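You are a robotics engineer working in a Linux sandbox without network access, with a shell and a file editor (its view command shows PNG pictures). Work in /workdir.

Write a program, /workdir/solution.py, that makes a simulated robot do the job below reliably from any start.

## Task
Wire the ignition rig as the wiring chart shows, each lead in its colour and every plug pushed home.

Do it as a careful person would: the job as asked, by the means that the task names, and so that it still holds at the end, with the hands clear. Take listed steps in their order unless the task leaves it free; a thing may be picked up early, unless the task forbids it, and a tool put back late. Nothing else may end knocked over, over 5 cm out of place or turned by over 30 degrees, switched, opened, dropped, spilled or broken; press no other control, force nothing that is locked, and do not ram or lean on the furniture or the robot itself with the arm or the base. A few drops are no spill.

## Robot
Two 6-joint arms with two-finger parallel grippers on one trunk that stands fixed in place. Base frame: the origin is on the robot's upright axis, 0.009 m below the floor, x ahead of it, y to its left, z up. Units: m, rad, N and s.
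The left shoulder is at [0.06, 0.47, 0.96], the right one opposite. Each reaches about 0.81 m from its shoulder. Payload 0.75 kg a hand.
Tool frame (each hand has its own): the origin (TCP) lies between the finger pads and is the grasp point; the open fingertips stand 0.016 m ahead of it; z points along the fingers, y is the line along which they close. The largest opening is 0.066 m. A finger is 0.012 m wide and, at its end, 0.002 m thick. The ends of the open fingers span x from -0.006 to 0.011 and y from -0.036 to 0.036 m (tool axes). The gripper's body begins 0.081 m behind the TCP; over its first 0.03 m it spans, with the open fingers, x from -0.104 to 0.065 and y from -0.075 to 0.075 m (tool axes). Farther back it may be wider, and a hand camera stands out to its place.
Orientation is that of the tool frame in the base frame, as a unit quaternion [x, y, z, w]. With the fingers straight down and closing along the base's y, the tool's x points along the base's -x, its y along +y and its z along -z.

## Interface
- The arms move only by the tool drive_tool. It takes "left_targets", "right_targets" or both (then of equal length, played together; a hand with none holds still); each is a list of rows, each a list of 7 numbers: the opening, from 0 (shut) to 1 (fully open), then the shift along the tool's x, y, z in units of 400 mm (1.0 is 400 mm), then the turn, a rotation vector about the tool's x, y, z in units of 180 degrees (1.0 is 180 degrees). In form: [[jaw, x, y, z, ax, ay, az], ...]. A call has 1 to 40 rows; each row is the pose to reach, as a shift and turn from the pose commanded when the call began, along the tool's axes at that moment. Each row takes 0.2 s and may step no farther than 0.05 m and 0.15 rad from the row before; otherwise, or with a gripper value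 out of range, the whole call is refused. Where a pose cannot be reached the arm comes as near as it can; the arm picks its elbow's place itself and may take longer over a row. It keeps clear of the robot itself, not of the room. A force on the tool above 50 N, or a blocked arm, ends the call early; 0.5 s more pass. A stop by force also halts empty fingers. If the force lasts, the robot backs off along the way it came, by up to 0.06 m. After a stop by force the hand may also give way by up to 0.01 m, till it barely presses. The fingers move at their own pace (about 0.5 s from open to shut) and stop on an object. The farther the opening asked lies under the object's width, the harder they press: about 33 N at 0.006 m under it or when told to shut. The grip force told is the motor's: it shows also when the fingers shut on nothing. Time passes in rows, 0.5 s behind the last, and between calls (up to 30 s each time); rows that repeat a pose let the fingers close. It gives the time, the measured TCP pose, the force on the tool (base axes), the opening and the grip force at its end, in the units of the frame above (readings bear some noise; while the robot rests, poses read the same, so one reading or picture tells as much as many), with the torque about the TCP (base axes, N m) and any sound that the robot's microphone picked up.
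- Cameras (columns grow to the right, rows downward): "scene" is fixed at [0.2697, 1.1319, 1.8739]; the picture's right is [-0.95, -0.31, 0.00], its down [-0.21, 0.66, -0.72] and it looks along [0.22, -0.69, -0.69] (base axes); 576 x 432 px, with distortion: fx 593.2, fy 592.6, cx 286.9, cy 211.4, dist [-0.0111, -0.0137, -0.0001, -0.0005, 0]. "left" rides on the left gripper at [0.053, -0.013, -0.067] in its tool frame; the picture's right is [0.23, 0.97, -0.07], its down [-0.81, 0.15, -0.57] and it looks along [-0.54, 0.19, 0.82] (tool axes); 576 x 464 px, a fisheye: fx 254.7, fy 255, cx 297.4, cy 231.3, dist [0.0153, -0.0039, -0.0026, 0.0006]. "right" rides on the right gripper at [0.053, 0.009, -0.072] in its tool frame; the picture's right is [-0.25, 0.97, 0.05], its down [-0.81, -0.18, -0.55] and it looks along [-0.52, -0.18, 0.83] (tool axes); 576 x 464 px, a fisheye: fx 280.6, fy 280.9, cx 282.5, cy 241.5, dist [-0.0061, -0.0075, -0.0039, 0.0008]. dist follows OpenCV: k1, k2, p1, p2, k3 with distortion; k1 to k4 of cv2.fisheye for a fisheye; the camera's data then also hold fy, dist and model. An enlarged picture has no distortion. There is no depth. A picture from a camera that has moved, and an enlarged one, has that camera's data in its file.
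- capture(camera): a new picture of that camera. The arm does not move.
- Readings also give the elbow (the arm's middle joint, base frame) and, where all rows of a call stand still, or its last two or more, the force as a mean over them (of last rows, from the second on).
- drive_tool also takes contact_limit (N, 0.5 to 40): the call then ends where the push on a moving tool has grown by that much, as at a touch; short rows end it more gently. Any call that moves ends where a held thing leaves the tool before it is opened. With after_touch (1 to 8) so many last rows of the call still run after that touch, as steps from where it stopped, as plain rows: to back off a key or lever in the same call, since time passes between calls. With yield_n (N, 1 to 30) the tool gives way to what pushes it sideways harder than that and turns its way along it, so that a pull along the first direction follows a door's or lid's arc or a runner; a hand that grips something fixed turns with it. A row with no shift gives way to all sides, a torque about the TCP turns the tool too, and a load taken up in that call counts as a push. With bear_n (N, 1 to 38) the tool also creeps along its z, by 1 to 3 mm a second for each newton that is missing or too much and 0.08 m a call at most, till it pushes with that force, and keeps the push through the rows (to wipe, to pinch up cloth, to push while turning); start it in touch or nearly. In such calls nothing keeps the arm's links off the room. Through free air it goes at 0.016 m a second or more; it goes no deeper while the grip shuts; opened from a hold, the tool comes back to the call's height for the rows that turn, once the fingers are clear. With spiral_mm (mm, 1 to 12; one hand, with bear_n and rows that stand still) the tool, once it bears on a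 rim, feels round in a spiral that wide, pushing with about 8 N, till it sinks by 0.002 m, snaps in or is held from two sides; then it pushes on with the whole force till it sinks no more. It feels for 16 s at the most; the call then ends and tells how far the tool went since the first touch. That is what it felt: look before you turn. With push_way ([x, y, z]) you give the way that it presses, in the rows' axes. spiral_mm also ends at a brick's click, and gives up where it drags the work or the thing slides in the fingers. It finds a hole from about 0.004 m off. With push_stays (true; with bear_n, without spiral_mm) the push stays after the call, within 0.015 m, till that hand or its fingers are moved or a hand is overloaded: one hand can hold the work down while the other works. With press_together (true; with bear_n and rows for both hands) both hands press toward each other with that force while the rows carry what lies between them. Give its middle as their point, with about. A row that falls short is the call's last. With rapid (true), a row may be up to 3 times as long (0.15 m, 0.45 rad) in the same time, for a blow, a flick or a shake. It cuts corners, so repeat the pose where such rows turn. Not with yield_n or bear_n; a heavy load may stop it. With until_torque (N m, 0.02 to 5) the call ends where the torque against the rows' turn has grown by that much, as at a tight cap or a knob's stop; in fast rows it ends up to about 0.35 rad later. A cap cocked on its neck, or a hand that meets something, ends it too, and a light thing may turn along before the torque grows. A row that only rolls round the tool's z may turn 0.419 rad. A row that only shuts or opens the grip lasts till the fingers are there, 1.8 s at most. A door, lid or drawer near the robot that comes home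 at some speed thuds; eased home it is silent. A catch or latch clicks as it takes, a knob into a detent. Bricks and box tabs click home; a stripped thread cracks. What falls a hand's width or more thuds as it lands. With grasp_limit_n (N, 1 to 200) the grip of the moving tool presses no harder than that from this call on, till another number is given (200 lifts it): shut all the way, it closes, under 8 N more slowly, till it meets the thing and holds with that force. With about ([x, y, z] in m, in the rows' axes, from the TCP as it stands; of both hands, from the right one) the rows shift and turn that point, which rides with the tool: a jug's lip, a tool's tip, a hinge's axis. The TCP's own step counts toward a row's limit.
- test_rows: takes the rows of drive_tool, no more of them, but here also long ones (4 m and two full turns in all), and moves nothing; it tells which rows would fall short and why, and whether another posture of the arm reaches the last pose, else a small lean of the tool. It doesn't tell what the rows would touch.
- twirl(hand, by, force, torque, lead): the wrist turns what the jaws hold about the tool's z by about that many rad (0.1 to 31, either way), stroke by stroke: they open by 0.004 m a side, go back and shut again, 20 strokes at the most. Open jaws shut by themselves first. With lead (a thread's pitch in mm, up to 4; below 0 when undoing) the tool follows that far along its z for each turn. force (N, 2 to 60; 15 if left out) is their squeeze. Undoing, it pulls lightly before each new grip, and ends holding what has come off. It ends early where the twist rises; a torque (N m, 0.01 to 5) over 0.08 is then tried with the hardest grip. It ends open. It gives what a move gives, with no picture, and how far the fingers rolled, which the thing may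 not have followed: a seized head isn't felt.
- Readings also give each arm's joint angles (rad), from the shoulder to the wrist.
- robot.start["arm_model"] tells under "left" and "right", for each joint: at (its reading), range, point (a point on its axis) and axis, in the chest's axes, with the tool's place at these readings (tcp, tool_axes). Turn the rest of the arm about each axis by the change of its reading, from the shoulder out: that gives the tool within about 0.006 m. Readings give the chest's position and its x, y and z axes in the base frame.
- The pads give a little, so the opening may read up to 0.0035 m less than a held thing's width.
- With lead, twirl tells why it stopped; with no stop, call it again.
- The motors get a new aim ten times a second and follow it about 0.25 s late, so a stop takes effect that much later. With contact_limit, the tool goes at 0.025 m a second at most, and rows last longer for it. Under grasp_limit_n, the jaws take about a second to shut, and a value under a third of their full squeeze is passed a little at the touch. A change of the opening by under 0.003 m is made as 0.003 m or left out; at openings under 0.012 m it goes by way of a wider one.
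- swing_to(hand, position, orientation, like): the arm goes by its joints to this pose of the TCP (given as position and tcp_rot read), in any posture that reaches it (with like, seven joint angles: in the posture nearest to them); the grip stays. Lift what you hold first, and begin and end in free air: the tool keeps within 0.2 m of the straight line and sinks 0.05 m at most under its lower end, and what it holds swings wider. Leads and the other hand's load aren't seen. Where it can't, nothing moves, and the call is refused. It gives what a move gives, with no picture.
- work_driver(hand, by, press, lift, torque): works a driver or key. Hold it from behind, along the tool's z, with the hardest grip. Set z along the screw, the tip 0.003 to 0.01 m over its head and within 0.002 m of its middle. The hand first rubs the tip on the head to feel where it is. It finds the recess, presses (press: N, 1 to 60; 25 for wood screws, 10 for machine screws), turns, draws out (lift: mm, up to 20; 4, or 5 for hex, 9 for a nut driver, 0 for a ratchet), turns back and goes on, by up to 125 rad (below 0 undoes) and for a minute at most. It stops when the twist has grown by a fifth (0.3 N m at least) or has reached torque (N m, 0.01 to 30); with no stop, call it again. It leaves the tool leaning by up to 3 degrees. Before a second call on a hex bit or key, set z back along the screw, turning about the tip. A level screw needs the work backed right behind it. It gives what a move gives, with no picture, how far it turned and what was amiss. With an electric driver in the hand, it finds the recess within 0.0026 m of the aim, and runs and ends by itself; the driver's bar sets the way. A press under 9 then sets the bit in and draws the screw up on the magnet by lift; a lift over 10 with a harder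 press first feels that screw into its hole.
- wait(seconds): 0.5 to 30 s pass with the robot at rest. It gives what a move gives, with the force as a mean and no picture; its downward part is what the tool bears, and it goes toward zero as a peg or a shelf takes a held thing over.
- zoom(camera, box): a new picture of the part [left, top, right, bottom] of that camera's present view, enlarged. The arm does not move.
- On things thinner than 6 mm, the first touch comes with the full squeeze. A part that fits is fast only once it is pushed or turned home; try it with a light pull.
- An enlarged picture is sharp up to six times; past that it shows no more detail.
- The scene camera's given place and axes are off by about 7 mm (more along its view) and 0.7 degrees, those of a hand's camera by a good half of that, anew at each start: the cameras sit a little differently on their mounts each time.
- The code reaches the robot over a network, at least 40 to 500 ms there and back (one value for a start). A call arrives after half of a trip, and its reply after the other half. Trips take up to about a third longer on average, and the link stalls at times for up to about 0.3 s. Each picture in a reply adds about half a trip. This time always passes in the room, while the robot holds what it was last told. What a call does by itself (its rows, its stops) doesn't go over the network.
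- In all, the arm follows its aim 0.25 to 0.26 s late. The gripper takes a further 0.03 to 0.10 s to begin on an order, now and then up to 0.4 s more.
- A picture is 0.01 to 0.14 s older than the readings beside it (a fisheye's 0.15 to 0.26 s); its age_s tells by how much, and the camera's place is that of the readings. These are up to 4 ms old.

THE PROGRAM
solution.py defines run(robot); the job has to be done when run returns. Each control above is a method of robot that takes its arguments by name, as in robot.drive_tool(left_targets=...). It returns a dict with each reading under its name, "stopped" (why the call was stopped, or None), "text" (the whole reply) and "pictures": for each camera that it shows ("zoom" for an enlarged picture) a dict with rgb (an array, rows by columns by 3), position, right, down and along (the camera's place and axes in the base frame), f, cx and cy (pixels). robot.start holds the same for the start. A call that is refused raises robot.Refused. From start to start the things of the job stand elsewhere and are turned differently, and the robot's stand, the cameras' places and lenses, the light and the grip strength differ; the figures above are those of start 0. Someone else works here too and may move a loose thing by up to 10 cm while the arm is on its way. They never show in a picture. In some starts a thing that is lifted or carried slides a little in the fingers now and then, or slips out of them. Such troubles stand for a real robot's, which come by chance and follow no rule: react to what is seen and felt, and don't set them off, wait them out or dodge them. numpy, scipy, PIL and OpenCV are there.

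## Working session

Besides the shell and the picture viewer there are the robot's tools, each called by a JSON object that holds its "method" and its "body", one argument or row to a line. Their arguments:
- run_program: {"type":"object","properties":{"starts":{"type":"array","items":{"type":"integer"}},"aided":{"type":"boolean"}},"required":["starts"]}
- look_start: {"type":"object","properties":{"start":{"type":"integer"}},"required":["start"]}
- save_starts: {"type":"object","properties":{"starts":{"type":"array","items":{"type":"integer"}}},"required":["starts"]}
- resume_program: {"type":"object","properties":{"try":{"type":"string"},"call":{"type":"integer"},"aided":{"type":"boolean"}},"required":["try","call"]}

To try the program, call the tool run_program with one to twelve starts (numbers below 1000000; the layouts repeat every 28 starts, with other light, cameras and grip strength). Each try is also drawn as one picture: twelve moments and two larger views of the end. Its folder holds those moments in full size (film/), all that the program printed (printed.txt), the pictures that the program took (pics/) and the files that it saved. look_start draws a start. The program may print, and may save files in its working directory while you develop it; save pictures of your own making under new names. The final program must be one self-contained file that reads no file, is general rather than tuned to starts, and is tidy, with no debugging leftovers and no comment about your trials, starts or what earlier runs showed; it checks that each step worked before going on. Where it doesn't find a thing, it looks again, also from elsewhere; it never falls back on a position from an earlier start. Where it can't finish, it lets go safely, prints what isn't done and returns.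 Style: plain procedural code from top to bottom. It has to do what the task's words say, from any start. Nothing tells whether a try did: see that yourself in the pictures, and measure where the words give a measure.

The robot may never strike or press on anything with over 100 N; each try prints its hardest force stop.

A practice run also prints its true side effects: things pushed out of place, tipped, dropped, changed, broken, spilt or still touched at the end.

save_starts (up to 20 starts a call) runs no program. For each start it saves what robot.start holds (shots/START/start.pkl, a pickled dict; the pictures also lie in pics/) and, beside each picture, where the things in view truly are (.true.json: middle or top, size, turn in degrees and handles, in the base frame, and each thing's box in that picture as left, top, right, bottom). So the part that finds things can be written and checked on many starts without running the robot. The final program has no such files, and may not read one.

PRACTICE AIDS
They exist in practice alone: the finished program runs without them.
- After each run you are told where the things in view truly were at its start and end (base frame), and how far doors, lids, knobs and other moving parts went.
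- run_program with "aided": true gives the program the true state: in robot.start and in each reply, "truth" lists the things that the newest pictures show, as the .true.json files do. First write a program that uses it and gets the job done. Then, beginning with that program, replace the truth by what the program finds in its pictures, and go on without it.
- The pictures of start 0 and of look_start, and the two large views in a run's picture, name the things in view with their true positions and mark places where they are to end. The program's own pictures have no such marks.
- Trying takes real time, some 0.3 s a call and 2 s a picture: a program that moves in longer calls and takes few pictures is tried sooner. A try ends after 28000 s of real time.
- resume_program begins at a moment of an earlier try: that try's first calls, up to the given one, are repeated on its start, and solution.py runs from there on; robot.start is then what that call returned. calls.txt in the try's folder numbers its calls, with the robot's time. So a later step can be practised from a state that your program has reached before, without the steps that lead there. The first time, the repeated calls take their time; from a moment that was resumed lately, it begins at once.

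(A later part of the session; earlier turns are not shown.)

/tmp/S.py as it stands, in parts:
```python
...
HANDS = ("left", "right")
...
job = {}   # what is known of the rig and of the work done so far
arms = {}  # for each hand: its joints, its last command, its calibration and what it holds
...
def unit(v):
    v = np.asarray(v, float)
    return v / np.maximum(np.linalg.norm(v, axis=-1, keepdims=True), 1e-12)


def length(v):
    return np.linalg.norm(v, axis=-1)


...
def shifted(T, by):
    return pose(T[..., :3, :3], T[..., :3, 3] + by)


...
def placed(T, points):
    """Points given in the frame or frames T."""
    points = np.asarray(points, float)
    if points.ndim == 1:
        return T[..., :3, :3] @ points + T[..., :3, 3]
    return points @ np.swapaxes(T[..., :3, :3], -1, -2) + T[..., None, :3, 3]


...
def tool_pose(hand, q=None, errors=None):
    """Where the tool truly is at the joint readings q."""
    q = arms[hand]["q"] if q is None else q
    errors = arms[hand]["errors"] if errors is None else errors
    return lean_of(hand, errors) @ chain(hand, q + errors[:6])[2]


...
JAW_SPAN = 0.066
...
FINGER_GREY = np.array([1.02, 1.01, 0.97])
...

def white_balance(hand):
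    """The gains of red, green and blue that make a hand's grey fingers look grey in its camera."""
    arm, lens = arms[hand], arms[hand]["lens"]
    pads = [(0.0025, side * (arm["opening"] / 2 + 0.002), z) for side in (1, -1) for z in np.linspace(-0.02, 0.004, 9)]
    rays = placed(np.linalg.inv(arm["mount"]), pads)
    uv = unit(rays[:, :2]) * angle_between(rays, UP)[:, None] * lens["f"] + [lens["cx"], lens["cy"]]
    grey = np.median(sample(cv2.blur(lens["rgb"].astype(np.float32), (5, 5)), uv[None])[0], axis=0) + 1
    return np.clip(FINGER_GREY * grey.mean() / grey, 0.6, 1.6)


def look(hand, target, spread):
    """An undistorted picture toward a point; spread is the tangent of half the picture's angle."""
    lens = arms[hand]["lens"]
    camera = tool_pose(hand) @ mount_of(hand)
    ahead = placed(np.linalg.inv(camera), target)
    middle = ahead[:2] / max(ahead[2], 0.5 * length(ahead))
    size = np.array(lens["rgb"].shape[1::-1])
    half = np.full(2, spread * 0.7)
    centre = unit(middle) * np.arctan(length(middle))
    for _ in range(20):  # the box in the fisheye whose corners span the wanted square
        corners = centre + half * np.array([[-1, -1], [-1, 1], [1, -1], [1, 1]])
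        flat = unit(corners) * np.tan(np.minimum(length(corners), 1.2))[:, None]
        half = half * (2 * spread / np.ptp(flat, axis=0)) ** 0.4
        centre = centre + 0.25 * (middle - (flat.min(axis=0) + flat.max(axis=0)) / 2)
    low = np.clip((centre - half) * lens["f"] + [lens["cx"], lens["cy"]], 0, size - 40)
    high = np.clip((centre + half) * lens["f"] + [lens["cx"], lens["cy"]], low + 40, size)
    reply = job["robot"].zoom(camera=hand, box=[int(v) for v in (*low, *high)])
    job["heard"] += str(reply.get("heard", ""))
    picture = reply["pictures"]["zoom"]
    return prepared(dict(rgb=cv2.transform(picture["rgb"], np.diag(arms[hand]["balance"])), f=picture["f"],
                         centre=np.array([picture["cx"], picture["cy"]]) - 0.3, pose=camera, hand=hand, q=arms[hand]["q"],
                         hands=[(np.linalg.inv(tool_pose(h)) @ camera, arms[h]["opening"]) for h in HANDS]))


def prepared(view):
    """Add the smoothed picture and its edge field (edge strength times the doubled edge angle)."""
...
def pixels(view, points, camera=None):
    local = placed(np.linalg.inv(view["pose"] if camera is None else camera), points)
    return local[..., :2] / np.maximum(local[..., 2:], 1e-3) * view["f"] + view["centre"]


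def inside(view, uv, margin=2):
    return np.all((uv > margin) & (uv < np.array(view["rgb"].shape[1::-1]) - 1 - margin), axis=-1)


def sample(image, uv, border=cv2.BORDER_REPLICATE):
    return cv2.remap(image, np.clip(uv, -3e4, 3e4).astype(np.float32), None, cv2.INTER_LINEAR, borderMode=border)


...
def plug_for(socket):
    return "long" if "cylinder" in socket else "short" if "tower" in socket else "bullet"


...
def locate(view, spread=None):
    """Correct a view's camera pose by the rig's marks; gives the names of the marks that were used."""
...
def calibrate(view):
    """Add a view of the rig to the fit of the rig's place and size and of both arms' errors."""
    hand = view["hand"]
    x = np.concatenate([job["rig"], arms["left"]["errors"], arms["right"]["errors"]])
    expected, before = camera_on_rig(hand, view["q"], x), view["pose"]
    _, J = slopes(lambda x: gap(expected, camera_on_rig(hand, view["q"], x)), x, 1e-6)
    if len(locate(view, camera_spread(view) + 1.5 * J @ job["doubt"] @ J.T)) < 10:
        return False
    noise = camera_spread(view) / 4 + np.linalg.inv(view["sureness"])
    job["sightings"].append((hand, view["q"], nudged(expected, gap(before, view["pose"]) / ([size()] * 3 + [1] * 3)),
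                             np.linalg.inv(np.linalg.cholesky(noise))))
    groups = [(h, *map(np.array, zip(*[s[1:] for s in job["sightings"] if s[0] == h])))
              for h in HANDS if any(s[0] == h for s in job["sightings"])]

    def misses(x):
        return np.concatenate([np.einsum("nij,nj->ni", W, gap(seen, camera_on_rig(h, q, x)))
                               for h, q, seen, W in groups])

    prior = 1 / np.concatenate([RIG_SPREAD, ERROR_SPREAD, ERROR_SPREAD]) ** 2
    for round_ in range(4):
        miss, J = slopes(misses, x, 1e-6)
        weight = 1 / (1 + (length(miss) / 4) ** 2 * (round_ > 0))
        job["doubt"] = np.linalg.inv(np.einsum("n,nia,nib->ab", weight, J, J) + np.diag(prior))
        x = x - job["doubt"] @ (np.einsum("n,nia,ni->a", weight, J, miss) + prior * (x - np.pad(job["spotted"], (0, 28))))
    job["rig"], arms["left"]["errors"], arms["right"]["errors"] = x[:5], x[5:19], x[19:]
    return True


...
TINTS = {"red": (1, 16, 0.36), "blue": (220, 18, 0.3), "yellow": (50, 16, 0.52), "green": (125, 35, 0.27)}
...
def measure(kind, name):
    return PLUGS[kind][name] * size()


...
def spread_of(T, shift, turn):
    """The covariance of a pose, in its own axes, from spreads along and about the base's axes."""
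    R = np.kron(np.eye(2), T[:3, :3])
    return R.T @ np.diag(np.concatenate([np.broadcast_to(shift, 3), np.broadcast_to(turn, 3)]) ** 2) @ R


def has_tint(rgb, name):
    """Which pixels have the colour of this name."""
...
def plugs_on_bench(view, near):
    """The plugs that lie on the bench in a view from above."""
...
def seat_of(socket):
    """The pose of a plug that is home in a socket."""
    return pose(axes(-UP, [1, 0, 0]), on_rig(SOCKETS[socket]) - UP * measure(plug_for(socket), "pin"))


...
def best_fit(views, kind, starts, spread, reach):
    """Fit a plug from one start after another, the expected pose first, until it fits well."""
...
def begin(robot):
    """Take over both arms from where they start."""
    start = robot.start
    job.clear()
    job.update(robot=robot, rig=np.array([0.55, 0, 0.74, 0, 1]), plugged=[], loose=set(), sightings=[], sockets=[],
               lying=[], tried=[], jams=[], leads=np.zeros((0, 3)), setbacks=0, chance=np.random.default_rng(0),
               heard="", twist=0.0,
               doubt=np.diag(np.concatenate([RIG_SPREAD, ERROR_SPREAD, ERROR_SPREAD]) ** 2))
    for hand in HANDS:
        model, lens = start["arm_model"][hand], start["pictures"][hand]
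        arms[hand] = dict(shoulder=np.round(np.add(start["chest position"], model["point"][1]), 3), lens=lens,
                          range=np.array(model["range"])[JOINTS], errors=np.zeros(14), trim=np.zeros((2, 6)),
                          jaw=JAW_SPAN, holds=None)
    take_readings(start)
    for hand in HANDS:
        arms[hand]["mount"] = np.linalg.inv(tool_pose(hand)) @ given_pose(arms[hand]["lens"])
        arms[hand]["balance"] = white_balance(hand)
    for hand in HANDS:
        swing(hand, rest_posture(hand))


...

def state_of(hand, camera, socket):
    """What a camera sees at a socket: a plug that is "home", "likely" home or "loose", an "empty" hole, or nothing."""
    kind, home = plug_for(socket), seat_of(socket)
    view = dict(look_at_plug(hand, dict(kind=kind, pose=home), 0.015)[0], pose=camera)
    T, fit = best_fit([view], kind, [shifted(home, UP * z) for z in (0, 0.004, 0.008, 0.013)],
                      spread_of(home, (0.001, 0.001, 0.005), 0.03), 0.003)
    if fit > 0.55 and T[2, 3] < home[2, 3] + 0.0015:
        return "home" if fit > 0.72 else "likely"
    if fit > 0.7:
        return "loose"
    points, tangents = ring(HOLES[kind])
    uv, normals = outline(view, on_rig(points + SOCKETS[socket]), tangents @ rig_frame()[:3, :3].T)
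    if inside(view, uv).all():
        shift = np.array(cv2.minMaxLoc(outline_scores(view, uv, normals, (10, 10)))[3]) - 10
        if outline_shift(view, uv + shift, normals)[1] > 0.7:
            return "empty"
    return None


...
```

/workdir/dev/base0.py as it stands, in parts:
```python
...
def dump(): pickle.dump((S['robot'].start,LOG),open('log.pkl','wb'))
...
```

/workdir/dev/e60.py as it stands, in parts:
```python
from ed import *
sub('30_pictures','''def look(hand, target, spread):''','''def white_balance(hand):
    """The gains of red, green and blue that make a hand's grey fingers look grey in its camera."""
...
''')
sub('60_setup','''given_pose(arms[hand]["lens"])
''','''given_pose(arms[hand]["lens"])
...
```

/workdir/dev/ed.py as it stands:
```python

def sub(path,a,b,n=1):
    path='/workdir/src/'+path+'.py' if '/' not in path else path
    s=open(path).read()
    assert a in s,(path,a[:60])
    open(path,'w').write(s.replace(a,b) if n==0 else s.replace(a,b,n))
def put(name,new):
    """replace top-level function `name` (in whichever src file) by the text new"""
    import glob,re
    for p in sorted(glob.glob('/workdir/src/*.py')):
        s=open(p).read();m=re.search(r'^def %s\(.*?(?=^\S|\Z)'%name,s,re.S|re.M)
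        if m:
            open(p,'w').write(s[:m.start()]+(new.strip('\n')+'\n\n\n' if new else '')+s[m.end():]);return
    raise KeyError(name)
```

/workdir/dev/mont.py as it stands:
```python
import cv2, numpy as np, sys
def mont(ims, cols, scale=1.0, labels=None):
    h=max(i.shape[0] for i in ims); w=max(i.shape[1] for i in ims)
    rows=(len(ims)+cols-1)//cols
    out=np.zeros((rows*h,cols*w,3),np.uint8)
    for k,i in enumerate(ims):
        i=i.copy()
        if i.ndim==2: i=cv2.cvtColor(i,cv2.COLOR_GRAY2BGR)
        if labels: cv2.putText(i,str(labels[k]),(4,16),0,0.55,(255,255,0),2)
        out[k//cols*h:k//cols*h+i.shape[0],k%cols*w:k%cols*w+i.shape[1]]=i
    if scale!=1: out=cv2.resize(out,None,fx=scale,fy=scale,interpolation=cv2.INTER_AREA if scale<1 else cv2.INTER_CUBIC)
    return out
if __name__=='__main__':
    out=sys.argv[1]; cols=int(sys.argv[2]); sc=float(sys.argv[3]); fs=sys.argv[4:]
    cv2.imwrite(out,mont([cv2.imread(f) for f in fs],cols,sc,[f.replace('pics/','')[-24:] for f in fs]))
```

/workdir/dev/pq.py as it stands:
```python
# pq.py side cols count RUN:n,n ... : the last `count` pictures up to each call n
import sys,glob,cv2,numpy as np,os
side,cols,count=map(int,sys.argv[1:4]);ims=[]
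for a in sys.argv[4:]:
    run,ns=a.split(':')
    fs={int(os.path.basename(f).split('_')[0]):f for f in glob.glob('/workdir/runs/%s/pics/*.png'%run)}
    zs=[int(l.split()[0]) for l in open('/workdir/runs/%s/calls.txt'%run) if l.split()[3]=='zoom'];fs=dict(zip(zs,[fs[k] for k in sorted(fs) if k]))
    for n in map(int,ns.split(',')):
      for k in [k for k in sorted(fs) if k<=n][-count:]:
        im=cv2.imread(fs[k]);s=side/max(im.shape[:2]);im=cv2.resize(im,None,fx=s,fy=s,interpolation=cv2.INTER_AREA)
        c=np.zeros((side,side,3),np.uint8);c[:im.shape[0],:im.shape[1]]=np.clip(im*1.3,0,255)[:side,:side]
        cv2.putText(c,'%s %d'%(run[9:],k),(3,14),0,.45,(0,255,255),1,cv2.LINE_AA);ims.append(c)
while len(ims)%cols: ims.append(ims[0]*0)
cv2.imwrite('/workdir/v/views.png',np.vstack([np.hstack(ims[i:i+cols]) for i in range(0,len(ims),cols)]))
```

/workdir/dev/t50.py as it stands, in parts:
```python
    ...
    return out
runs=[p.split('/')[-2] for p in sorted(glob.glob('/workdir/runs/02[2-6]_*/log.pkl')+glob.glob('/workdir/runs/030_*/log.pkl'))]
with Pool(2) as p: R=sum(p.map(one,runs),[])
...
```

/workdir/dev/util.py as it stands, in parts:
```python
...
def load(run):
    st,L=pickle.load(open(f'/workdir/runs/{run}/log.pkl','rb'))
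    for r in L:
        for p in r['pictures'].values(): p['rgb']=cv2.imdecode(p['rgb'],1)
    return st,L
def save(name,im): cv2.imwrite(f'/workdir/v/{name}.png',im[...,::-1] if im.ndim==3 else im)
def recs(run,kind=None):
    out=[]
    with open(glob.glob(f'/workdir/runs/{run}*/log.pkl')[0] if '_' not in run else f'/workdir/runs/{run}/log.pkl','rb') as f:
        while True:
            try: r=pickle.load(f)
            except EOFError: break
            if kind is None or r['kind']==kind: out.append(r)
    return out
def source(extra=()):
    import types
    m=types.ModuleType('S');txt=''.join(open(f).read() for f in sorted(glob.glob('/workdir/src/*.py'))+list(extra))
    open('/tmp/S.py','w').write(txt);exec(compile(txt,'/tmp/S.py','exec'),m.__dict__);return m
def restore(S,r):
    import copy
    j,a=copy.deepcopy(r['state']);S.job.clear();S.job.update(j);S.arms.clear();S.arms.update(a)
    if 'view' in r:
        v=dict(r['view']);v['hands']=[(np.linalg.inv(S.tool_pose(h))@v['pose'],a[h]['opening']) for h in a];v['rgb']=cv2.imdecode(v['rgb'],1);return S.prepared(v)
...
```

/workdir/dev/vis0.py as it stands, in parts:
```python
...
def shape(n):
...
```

```bash
cd /workdir/dev; cat > e61.py <<'E'
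from ed import *
put('white_balance','''def white_balanced(view):
    """Take the camera's colour cast out of a view, by how the hand's grey fingers have looked in its views so far."""
    arm = arms[view["hand"]]
    pads = [(0.0025, side * (arm["opening"] / 2 + 0.002), z) for side in (1, -1) for z in np.linspace(-0.018, 0.005, 8)]
    uv = pixels(view, placed(tool_pose(view["hand"]), pads))
    if not arm["holds"] and inside(view, uv).sum() > 4:
        greys = sample(cv2.blur(view["rgb"], (5, 5)), uv[None])[0, inside(view, uv)] + 1.0
        arm["greys"] = np.vstack([arm["greys"], greys / greys.mean(axis=1, keepdims=True)])
    return dict(view, rgb=cv2.transform(view["rgb"], np.diag(FINGER_GREY / np.median(arm["greys"], axis=0))))''')
sub('30_pictures','''    return prepared(dict(rgb=cv2.transform(picture["rgb"], np.diag(arms[hand]["balance"])), f=picture["f"],
                         centre=np.array([picture["cx"], picture["cy"]]) - 0.3, pose=camera, hand=hand, q=arms[hand]["q"],
                         hands=[(np.linalg.inv(tool_pose(h)) @ camera, arms[h]["opening"]) for h in HANDS]))
''','''    view = dict(rgb=picture["rgb"], f=picture["f"], centre=np.array([picture["cx"], picture["cy"]]) - 0.3,
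                pose=camera, hand=hand, q=arms[hand]["q"],
                hands=[(np.linalg.inv(tool_pose(h)) @ camera, arms[h]["opening"]) for h in HANDS])
    return prepared(white_balanced(view))
''')
sub('60_setup','''        arms[hand]["balance"] = white_balance(hand)
''','')
sub('60_setup','''jaw=JAW_SPAN, holds=None)''','''jaw=JAW_SPAN, holds=None, greys=[FINGER_GREY])''')
E
python3 e61.py; cat > t56.py <<'E'
# surveys, raw and balanced: what is found, and the colours at the plugs
from util import *
from multiprocessing import Pool
S=source();cv2.setNumThreads(1)
C=pickle.load(open('cols.pkl','rb'))
def one(run):
    out=[];G={};cnt={'left':0,'right':0}
    for h in S.HANDS:
        F=np.array([x['finger'] for x in C if x['run']==run and x['hand']==h and 'finger' in x]);G[h]=np.median(F/F.mean(1,keepdims=True),0)
    for r in recs(run,'view'):
        if r['who'][0]!='survey' or r['spread']!=.7: continue
        h=r['view']['hand'];cnt[h]+=1
        if cnt[h]>4: continue
        v=restore(S,r);w=S.prepared(dict(v,rgb=cv2.transform(v['rgb'],np.diag(S.FINGER_GREY/G[h]))))
        a,b=S.plugs_on_bench(v,r['target']),S.plugs_on_bench(w,r['target'])
        for p in a+b:
            k=p['kind'];end=S.measure(k,'length');behind=np.linspace([S.measure(k,"pin")+.005,end+.004],[end-.008,end+.011],7)
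            p['hsv']=cv2.cvtColor(np.median(S.sample(w["smooth"],S.pixels(w,S.placed(p['pose'],-S.UP*behind[...,None]))),axis=0,keepdims=True)/255,cv2.COLOR_RGB2HSV)[0]
        r['view']['rgb']=cv2.imencode('.png',w['rgb'])[1];r.update(run=run,a=a,b=b,truth=None);out.append(r)
    return out
with Pool(2) as p: R=sum(p.map(one,sorted({r['run'] for r in C})),[])
pickle.dump(R,open('surv.pkl','wb'));print(len(R),sum(len(r['a']) for r in R),sum(len(r['b']) for r in R))
np.set_printoptions(precision=2)
for c in S.TINTS:
    print(c,[sum(p['colour']==c for r in R for p in r[k]) for k in 'ab'])
    H=np.array([p['hsv'] for r in R for p in r['a']+r['b'] if p['colour']==c]);m=S.TINTS[c][0];H[...,0]=(H[...,0]-m+180)%360-180+m
    for i in(0,1): print('  ',i,'hue',np.percentile(H[:,i,0],[0,2,50,98,100]).round(),'sat',np.percentile(H[:,i,1],[0,2,10,50,98,100]))
E
export OMP_NUM_THREADS=1 OPENBLAS_NUM_THREADS=1; time python3 t56.py
```

```text
Still running in the background as job /tmp/bash_jobs.1000/04ca6cb26ec8 (pid 14843).
```

```bash
cd /workdir; awk 'NF>4' runs/031_start1021/calls.txt | head; python3 - <<'E'
L=[l.split() for l in open('runs/031_start1021/calls.txt')]
st=''.join({'zoom':'z','wait':'W','drive_tool':'d','swing_to':'s'}.get(l[3],'?') for l in L)
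for k in range(690,820,10): print(k,st[k:k+10],end=' ')
E
python3 dev/pq.py 215 6 18 031_start1029:665 031_start1021:790
```

```text
690 zWzWzWdddd 700 ddWzzWzWzW 710 zzzWzddzWz 720 dzWzddzddz 730 zddddddddd 740 dzdzdzdddd 750 dddddddddz 760 ddzdzddddz 770 dddzzddddd 780 zdzdzdzdzd 790 dddsdddddW 800 dddddddzdd 810 zddzddzddz 
```

View /workdir/v/views.png

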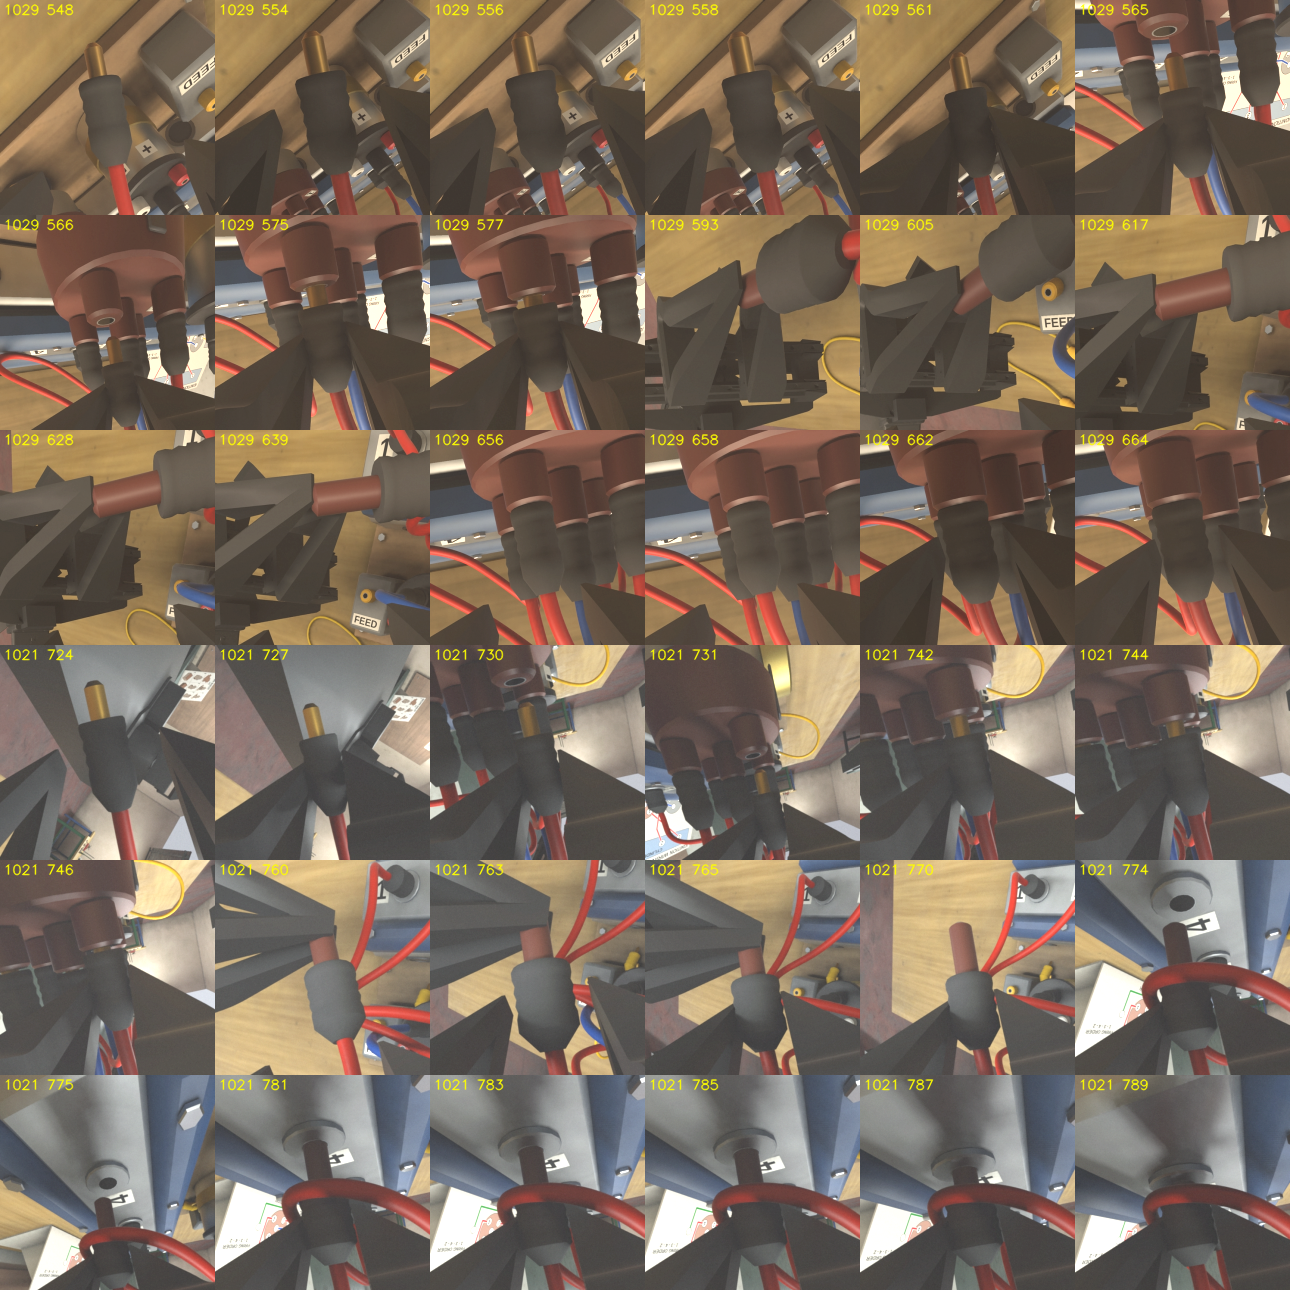

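```bash
cd /workdir; sed -n 786,808p runs/031_start1021/calls.txt | awk '{printf "%s:%s:%s ",$1,$2,substr($4,1,2)}'; echo; sed -n '/^def take_readings/,$p' src/20_arm.py; cat /tmp/bash_jobs.1000/04ca6cb26ec8/stdout
```

```text
786:1729.3:dr 787:1729.4:zo 788:1735.8:dr 789:1735.9:zo 790:1742.2:dr 791:1743.6:dr 792:1744.8:dr 793:1746.8:dr 794:1748.0:sw 795:1749.2:dr 796:1750.4:dr 797:1752.2:dr 798:1753.8:dr 799:1760.0:dr 800:1761.6:wa 801:1762.7:dr 802:1764.9:dr 803:1766.7:dr 804:1767.9:dr 805:1770.1:dr 806:1772.0:dr 807:1776.3:dr 808:1776.4:zo 
def take_readings(reply):
    """Keep a reply's readings; the joint angles are sharpened with the tool's pose."""
    weights = 1 / np.array([0.00012] * 3 + [0.0015] * 3)
    for hand in HANDS:
        q = np.array(reply[hand + "_joint angles"])[JOINTS]
        T = chain(hand, q)[2]
        J = gap(T, chain(hand, q + np.eye(6) * 1e-5)[2]).T / 1e-5 * weights[:, None]
        q += np.linalg.solve(J.T @ J + np.eye(6) / 0.0007 ** 2, J.T @ (gap(T, read_pose(reply, hand)) * weights))
        arms[hand].update(q=q, opening=reply[hand + "_opening"], force=np.array(reply[hand + "_wrist_force"]))
    job["heard"] += str(reply.get("heard", ""))
    return reply


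def wait(seconds):
    return take_readings(job["robot"].wait(seconds=seconds))


def swing(hand, q):
    """Send the arm to a posture by an absolute order, so that its command is known from here on."""
    T = chain(hand, q)[2]
    take_readings(job["robot"].swing_to(
        hand=hand, position=T[:3, 3].tolist(), orientation=Rotation.from_matrix(T[:3, :3]).as_quat().tolist(),
        like=np.insert(q, 2, 0).tolist()))
    arms[hand].update(command=q, going=np.zeros(6))


def relax(hand):
    """Command the arm to where it is."""
    swing(hand, arms[hand]["q"] + sag_and_friction(hand, arms[hand]["q"])[0])


def send(commands, **options):
    """Play lists of joint commands, for one hand or both, as rows."""
    jump = max(np.abs(postures[0] - arms[hand]["command"]).sum() for hand, postures in commands.items())
    rows = {}
    for hand, postures in commands.items():
        arm = arms[hand]
        run_up = np.linspace(arm["command"], postures[0], min(int(jump / 0.06), 6) + 2)[1:-1]
        steps = gap(chain(hand, arm["command"])[2], chain(hand, [*run_up, *postures])[2]) / ([0.4] * 3 + [np.pi] * 3)
        rows[hand + "_targets"] = [[min(arm["jaw"] / JAW_SPAN, 1.0), *step] for step in steps.tolist()]
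    reply = take_readings(job["robot"].drive_tool(**rows, **options))
    lost = [hand for hand in holders() if arms[hand]["opening"] < 0.55 * arms[hand]["holds"]["opening"]]
    for hand in lost:
        arms[hand]["holds"] = None
    for hand, postures in commands.items():
        arms[hand]["command"] = np.array(postures[-1])
        if reply["stopped"] or "out of reach" in reply["text"]:
            relax(hand)
    if lost:
        raise Trouble("a plug has left the %s hand" % lost[0])
    if reply["stopped"]:
        raise Caught("the arm was %s" % reply["stopped"])


def led(hand, way):
    """The commands under which the soft joints follow a way."""
    arm = arms[hand]
    commands = []
    for before, q in zip([arm["q"], *way], way):
        arm["going"] = np.clip(arm["going"] + (q - before) / 0.0008, -1, 1)
        sag, friction = sag_and_friction(hand, q)
        commands.append(q + sag + arm["trim"][0] + (friction + arm["trim"][1]) * arm["going"])
    return commands


def move(goals, pace=1.0, give=0.02):
    """Take one hand or both to these postures, starting and ending gently; give is how far a tool may stay behind."""
    starts = {hand: arms[hand]["q"] for hand in goals}
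    count = 1
    for hand, goal in goals.items():
        T = chain(hand, way_between(hand, starts[hand], goal, np.linspace(0, 1, 21)))[2]
        steps = gap(T[:-1], T[1:]) * 20
        need = max(length(steps[:, :3]).max() / 0.022, length(steps[:, 3:]).max() / 0.075)
        count = max(count, int(np.ceil(max(need / pace, 2 * np.sqrt(need / pace)))))
        if need > 1.4 or not arms[hand]["holds"]:  # what was learnt of a lead's pull holds only close by
            arms[hand]["trim"] = np.clip(arms[hand]["trim"], -0.007, 0.007)
    legs = int(np.ceil(count / 34))
    t = np.linspace(0, 1, int(np.ceil(count / legs)) + 1)[1:]
    for leg in range(legs):
        share = (leg + t * t * (3 - 2 * t)) / legs
        send({hand: led(hand, way_between(hand, starts[hand], goal, share)) for hand, goal in goals.items()})
    job["twist"] = twisted(job["twist"], starts, {})
    for hand, goal in goals.items():
        arm = arms[hand]
        if length(gap(tool_pose(hand), tool_pose(hand, goal))[:3]) > give:
            relax(hand)
            raise Caught("the %s arm fell short" % hand)
        short = goal - arm["q"]
        slight = np.clip(short, -0.006, 0.006)
        most = np.array([[0.035], [0.007]])
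        arm["trim"] = np.clip(arm["trim"] * 0.98 + [0.7 * short - 0.45 * slight, 0.2 * slight * arm["going"]], -most, most)


def move_to(hand, T, within=None, pace=1.0):
    """Take the tool to a pose and give how far off it stays; with a tolerance, correct that unless something resists."""
    q = joints_for(hand, T)
    if ease_of(hand, q) < -0.06:
        raise Trouble("a pose is out of the %s arm's reach" % hand)
    for _ in range(5):
        move({hand: q}, pace)
        off = tool_pose(hand)[:3, 3] - T[:3, 3]
        if within is None or length(off) < within or arms[hand]["force"] @ unit(off) > 12:
            break
    return length(off)


def set_jaw(hand, opening, **options):
    arms[hand]["jaw"] = opening
    send({hand: [arms[hand]["command"]] * 2}, **options)
```

```bash
cat /tmp/bash_jobs.1000/04ca6cb26ec8/stdout
```

```text
403 1200 1202
red [714, 714]
   0 hue [-179. -177.  123.  178.  181.] sat [0.   0.01 0.02 0.03 0.08 0.35]
   1 hue [-8. -5.  1. 11. 16.] sat [0.33 0.54 0.56 0.6  0.71 0.76]
blue [91, 95]
   0 hue [ 54.  61. 147. 215. 386.] sat [0.01 0.01 0.02 0.03 0.28 0.29]
   1 hue [213. 215. 220. 225. 226.] sat [0.26 0.31 0.49 0.54 0.61 0.61]
yellow [215, 212]
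   0 hue [43. 43. 47. 54. 60.] sat [0.52 0.55 0.58 0.65 0.72 0.73]
   1 hue [43. 43. 47. 51. 56.] sat [0.5  0.54 0.57 0.63 0.73 0.76]
green [180, 181]
   0 hue [118. 121. 130. 138. 139.] sat [0.36 0.37 0.38 0.44 0.5  0.5 ]
   1 hue [ 93. 108. 129. 139. 140.] sat [0.27 0.3  0.37 0.42 0.51 0.53]
```

```bash
cd /workdir/dev; cat > t57.py <<'E'
from util import *
S=source()
R=pickle.load(open('surv.pkl','rb'));ims=[];seen=set();n=0
def cord(v,p,k):
    m=cv2.dilate(S.has_tint(v['smooth'],p['colour']).astype(np.uint8),np.ones((k,k)))
    lab=cv2.connectedComponents(m)[1];u=np.clip(np.rint(S.pixels(v,S.placed(p['pose'],-S.UP*(S.measure(p['kind'],'length')+.008)))).astype(int),0,np.array(m.shape[::-1])-1)
    return (lab==lab[u[1],u[0]])&(m>0)
for r in R:
    key=(r['run'],r['view']['hand'])
    if key in seen or not any(p['colour']=='red' for p in r['b']): continue
    seen.add(key);v=restore(S,r)
    red=sum(cord(v,p,7) for p in r['b'] if p['colour']=='red')>0
    for c in('yellow','green','blue'):
        m=cv2.dilate(S.has_tint(v['smooth'],c).astype(np.uint8),np.ones((3,3)))>0
        P=[p for p in r['b'] if p['colour']==c]
        if P and ((sum(cord(v,p,3) for p in P)>0)&red).sum()>25:
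            ys,xs=np.nonzero(red);cx,cy=int(xs.mean()),int(ys.mean());im=np.pad(v['rgb'],((170,170),(170,170),(0,0)))[cy:cy+340,cx:cx+340]
            im=cv2.resize(im,(215,215),interpolation=cv2.INTER_AREA);cv2.putText(im,r['run'].replace('start',''),(3,14),0,.45,(255,255,0),1,cv2.LINE_AA);ims.append(im);break
print(len(seen),len(ims))
while len(ims)%6: ims.append(ims[0]*0)
save('views',np.vstack([np.hstack(ims[i:i+6]) for i in range(0,len(ims),6)]))
E
python3 t57.py
```

```text
110 10
```

View /workdir/v/views.png

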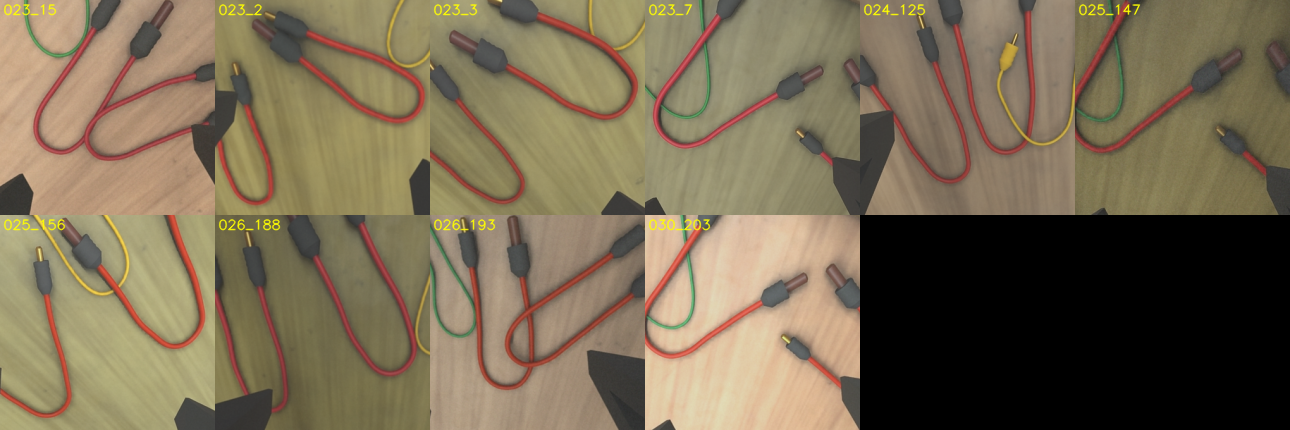

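```bash
cd /workdir; python3 dev/pq.py 185 7 35 031_start1021:3959
```

```text
(no output)
```

View /workdir/v/views.png

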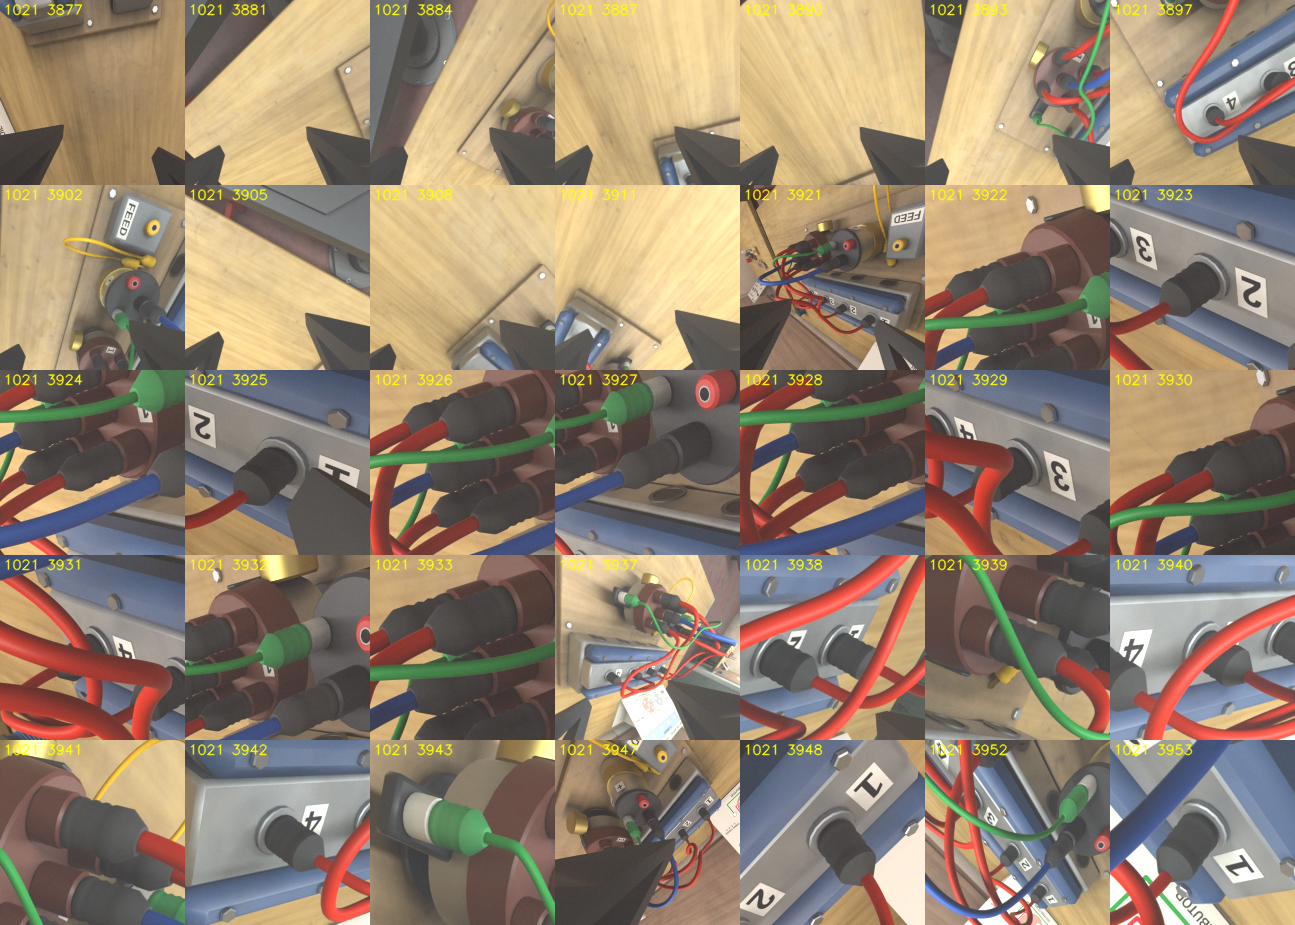

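```bash
cd /workdir; cat runs/02[3-6]_*/log.txt runs/030_*/log.txt | grep "stands" | sed -E "s/.*stands (left|right) //; s/ \['.*//; s/(near|far) (left|right) tower/tower/" | sort | uniq -c | awk '{printf "%s; ",$0}' | tr -s ' '; echo; grep -h "INSPECTED" runs/02[3-6]_*/log.txt runs/030_*/log.txt | sed 's/.*INSP//' | sort | uniq -c
```

```text
 27 centre tower None; 59 centre tower home; 21 centre tower likely; 1 coil minus None; 67 coil minus home; 5 coil minus likely; 1 coil plus None; 64 coil plus home; 11 coil tower None; 61 coil tower home; 17 coil tower likely; 4 cylinder 1 None; 60 cylinder 1 home; 1 cylinder 1 likely; 7 cylinder 1 loose; 1 cylinder 2 None; 61 cylinder 2 home; 3 cylinder 2 likely; 7 cylinder 2 loose; 66 cylinder 3 home; 3 cylinder 3 likely; 1 cylinder 3 loose; 3 cylinder 4 None; 59 cylinder 4 home; 7 cylinder 4 likely; 2 cylinder 4 loose; 6 feed None; 64 feed home; 4 feed likely; 69 points None; 66 points home; 121 tower None; 229 tower home; 75 tower likely; 
     10 ECTED 12 set()
     44 ECTED 14 set()
      1 ECTED 14 {'cylinder 2'}
      1 ECTED 4 set()
      1 ECTED 5 set()
     10 ECTED 6 set()
     11 ECTED 8 set()
      1 ECTED 8 {'cylinder 1'}
      1 ECTED 9 set()
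```

```bash
cd /workdir/dev; grep -l "INSPECTED.*{" ../runs/0*/log.txt; cat > t58.py <<'E'
# heights that the inspection measures
from util import *
from multiprocessing import Pool
S=source();cv2.setNumThreads(1)
def one(run):
    out=[];cam=None
    for r in recs(run,'view'):
        if r['who'][0]=='inspect':
            v=restore(S,r);S.job['sightings']=[];k=len(S.locate(v));cam=v['pose']
        elif 'state_of' in r['who']:
            v=dict(restore(S,r),pose=cam)
            s=min(S.SOCKETS,key=lambda s:S.length(S.placed(S.seat_of(s),-S.UP*.025)-r['target']));home=S.seat_of(s)
            T,fit=S.best_fit([v],S.plug_for(s),[S.shifted(home,S.UP*z) for z in(0,.004,.008,.013)],S.spread_of(home,(.001,.001,.005),.03),.003)
            out.append((run,r['n'],s,v['hand'],T[2,3]-home[2,3],fit,S.unit(cam[:3,3]-home[:3,3])[2],k))
    return out
runs=[p.split('/')[-2] for p in sorted(glob.glob('/workdir/runs/02[56]_*/log.pkl')+glob.glob('/workdir/runs/030_*/log.pkl'))]
with Pool(2) as p: R=sum(p.map(one,runs),[])
pickle.dump(R,open('insp.pkl','wb'))
for s in S.SOCKETS:
    Z=np.array([r[4] for r in R if r[2]==s and r[5]>.6])*1e3;print(s,len(Z),np.percentile(Z,[0,5,50,95,100]).round(1))
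print([(r[0][9:],r[2][-1],r[3][0],round(r[4]*1e3,1),round(r[6],2),r[7]) for r in R if r[5]>.6 and r[4]>.0014].__repr__().replace('np.float64',''))
E
export OMP_NUM_THREADS=1 OPENBLAS_NUM_THREADS=1; time python3 t58.py
```

```text
../runs/023_start1/log.txt
../runs/026_start169/log.txt
../runs/028_start169/log.txt
cylinder 1 40 [-1.8 -1.3  0.1  1.6  1.7]
cylinder 2 41 [-1.  -0.6  0.2  7.5  9.7]
cylinder 3 39 [-1.8 -0.9  0.1  1.3  1.9]
cylinder 4 42 [-2.2 -1.4  0.   1.   2. ]
far left tower 39 [-2.6 -1.7 -0.8  0.1  0.5]
far right tower 38 [-2.8 -1.7 -0.9 -0.2 -0. ]
near left tower 44 [-2.2 -2.  -0.8  0.1  0.6]
near right tower 45 [-2.7 -1.6 -0.9  0.2  0.5]
centre tower 44 [-2.4 -1.9 -0.9  0.1  0.4]
coil tower 50 [-2.4 -1.4 -0.6  0.4  0.9]
coil plus 36 [-1.8 -1.7 -0.5  0.1  1.3]
coil minus 41 [-1.9 -1.7 -0.7 -0.1  0.4]
feed 40 [-1.9 -1.3 -0.6  0.3  0.9]
points 36 [-2.4 -1.9 -0.9  0.6  0.9]
[('156', '1', 'l', (1.4), (0.7), 11), ('169', '2', 'l', (7.3), (0.62), 11), ('169', '2', 'r', (7.5), (0.48), 9), ('169', '2', 'l', (9.7), (0.53), 8), ('169', '2', 'l', (8.0), (0.72), 11), ('169', '2', 'r', (6.8), (0.53), 10), ('176', '2', 'r', (1.5), (0.5), 7), ('187', '3', 'l', (1.9), (0.51), 11), ('188', '1', 'l', (1.7), (0.64), 9), ('188', '1', 'r', (1.6), (0.41), 11), ('188', '1', 'r', (1.7), (0.59), 11), ('195', '2', 'l', (1.6), (0.57), 10), ('195', '4', 'r', (2.0), (0.69), 9), ('197', '2', 'l', (1.4), (0.62), 13), ('201', '2', 'l', (1.5), (0.57), 10)]
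real	2m17.960s
user	2m2.810s
sys	0m3.531s
```

```bash
cd /workdir/dev; cat > t59.py <<'E'
import re,glob,pickle,numpy as np
I=pickle.load(open('insp.pkl','rb'));out=[]
for run in sorted({r[0] for r in I}):
    s=None;seq=[];snap=False
    for l in open('/workdir/runs/%s/log.txt'%run):
        m=re.search(r'MARK push_home (\w+) (.*)',l)
        if m: s=m[2].strip();seq=[];snap=False
        elif s and 'snap' in l: snap=True
        elif s and '  bear' in l:
            m=re.search(r'bear (\S+) -> (\S+) (\S+) (\S+)',l);seq.append((int(float(m[1])),float(m[4])))
            if seq[-1][0]==0 and snap:
                Z=[r[4]*1e3 for r in I if r[0]==run and r[2]==s and r[5]>.6]
                O=[r[4]*1e3 for r in I if r[0]==run and r[2]!=s and r[5]>.6 and ('cyl' in r[2])==('cyl' in s)]
                if Z: out.append((np.mean(Z)-np.median(O),run,s,seq[-4:]))
                s=None
out.sort(reverse=True)
for o in out[:9]+out[len(out)//2:len(out)//2+5]: print('%.1f'%o[0],*o[1:])
print(len(out),np.percentile([o[0] for o in out],[1,5,25,50,75,95,99]).round(1))
E
python3 t59.py
```

```text
9.7 026_start169 cylinder 2 [(29, -24.8), (33, -25.9), (33, -26.1), (0, 0.1)]
3.2 026_start176 cylinder 2 [(7, -8.6), (9, -18.9), (11, -26.4), (0, 0.1)]
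1.7 030_start197 cylinder 2 [(13, -24.3), (15, -25.2), (17, -26.4), (0, -0.0)]
1.7 030_start200 coil plus [(9, -6.8), (11, -9.3), (11, -11.9), (0, 0.5)]
1.7 025_start156 cylinder 1 [(11, -19.4), (11, -22.3), (11, -25.1), (0, 0.2)]
1.7 026_start188 feed [(11, -6.9), (11, -8.7), (11, -11.3), (0, 0.3)]
1.6 025_start152 points [(7, -4.1), (9, -7.0), (11, -12.2), (0, -0.2)]
1.6 026_start169 coil tower [(7, -7.3), (9, -14.6), (0, -0.1)]
1.5 025_start156 feed [(7, -4.4), (9, -6.3), (11, -11.3), (0, 0.2)]
-0.0 026_start189 cylinder 2 [(7, -13.1), (9, -26.3), (0, 0.1)]
-0.0 025_start147 cylinder 3 [(9, -8.3), (11, -18.4), (11, -26.3), (0, 0.1)]
-0.0 025_start156 near left tower [(9, -7.6), (11, -11.0), (11, -13.8), (0, 0.1)]
-0.0 025_start149 cylinder 2 [(9, -12.0), (11, -20.1), (11, -25.8), (0, 0.2)]
-0.0 026_start192 cylinder 2 [(11, -6.6), (13, -18.8), (13, -28.0), (0, 0.3)]
496 [-2.2 -1.  -0.3 -0.   0.3  1.1  1.7]
```

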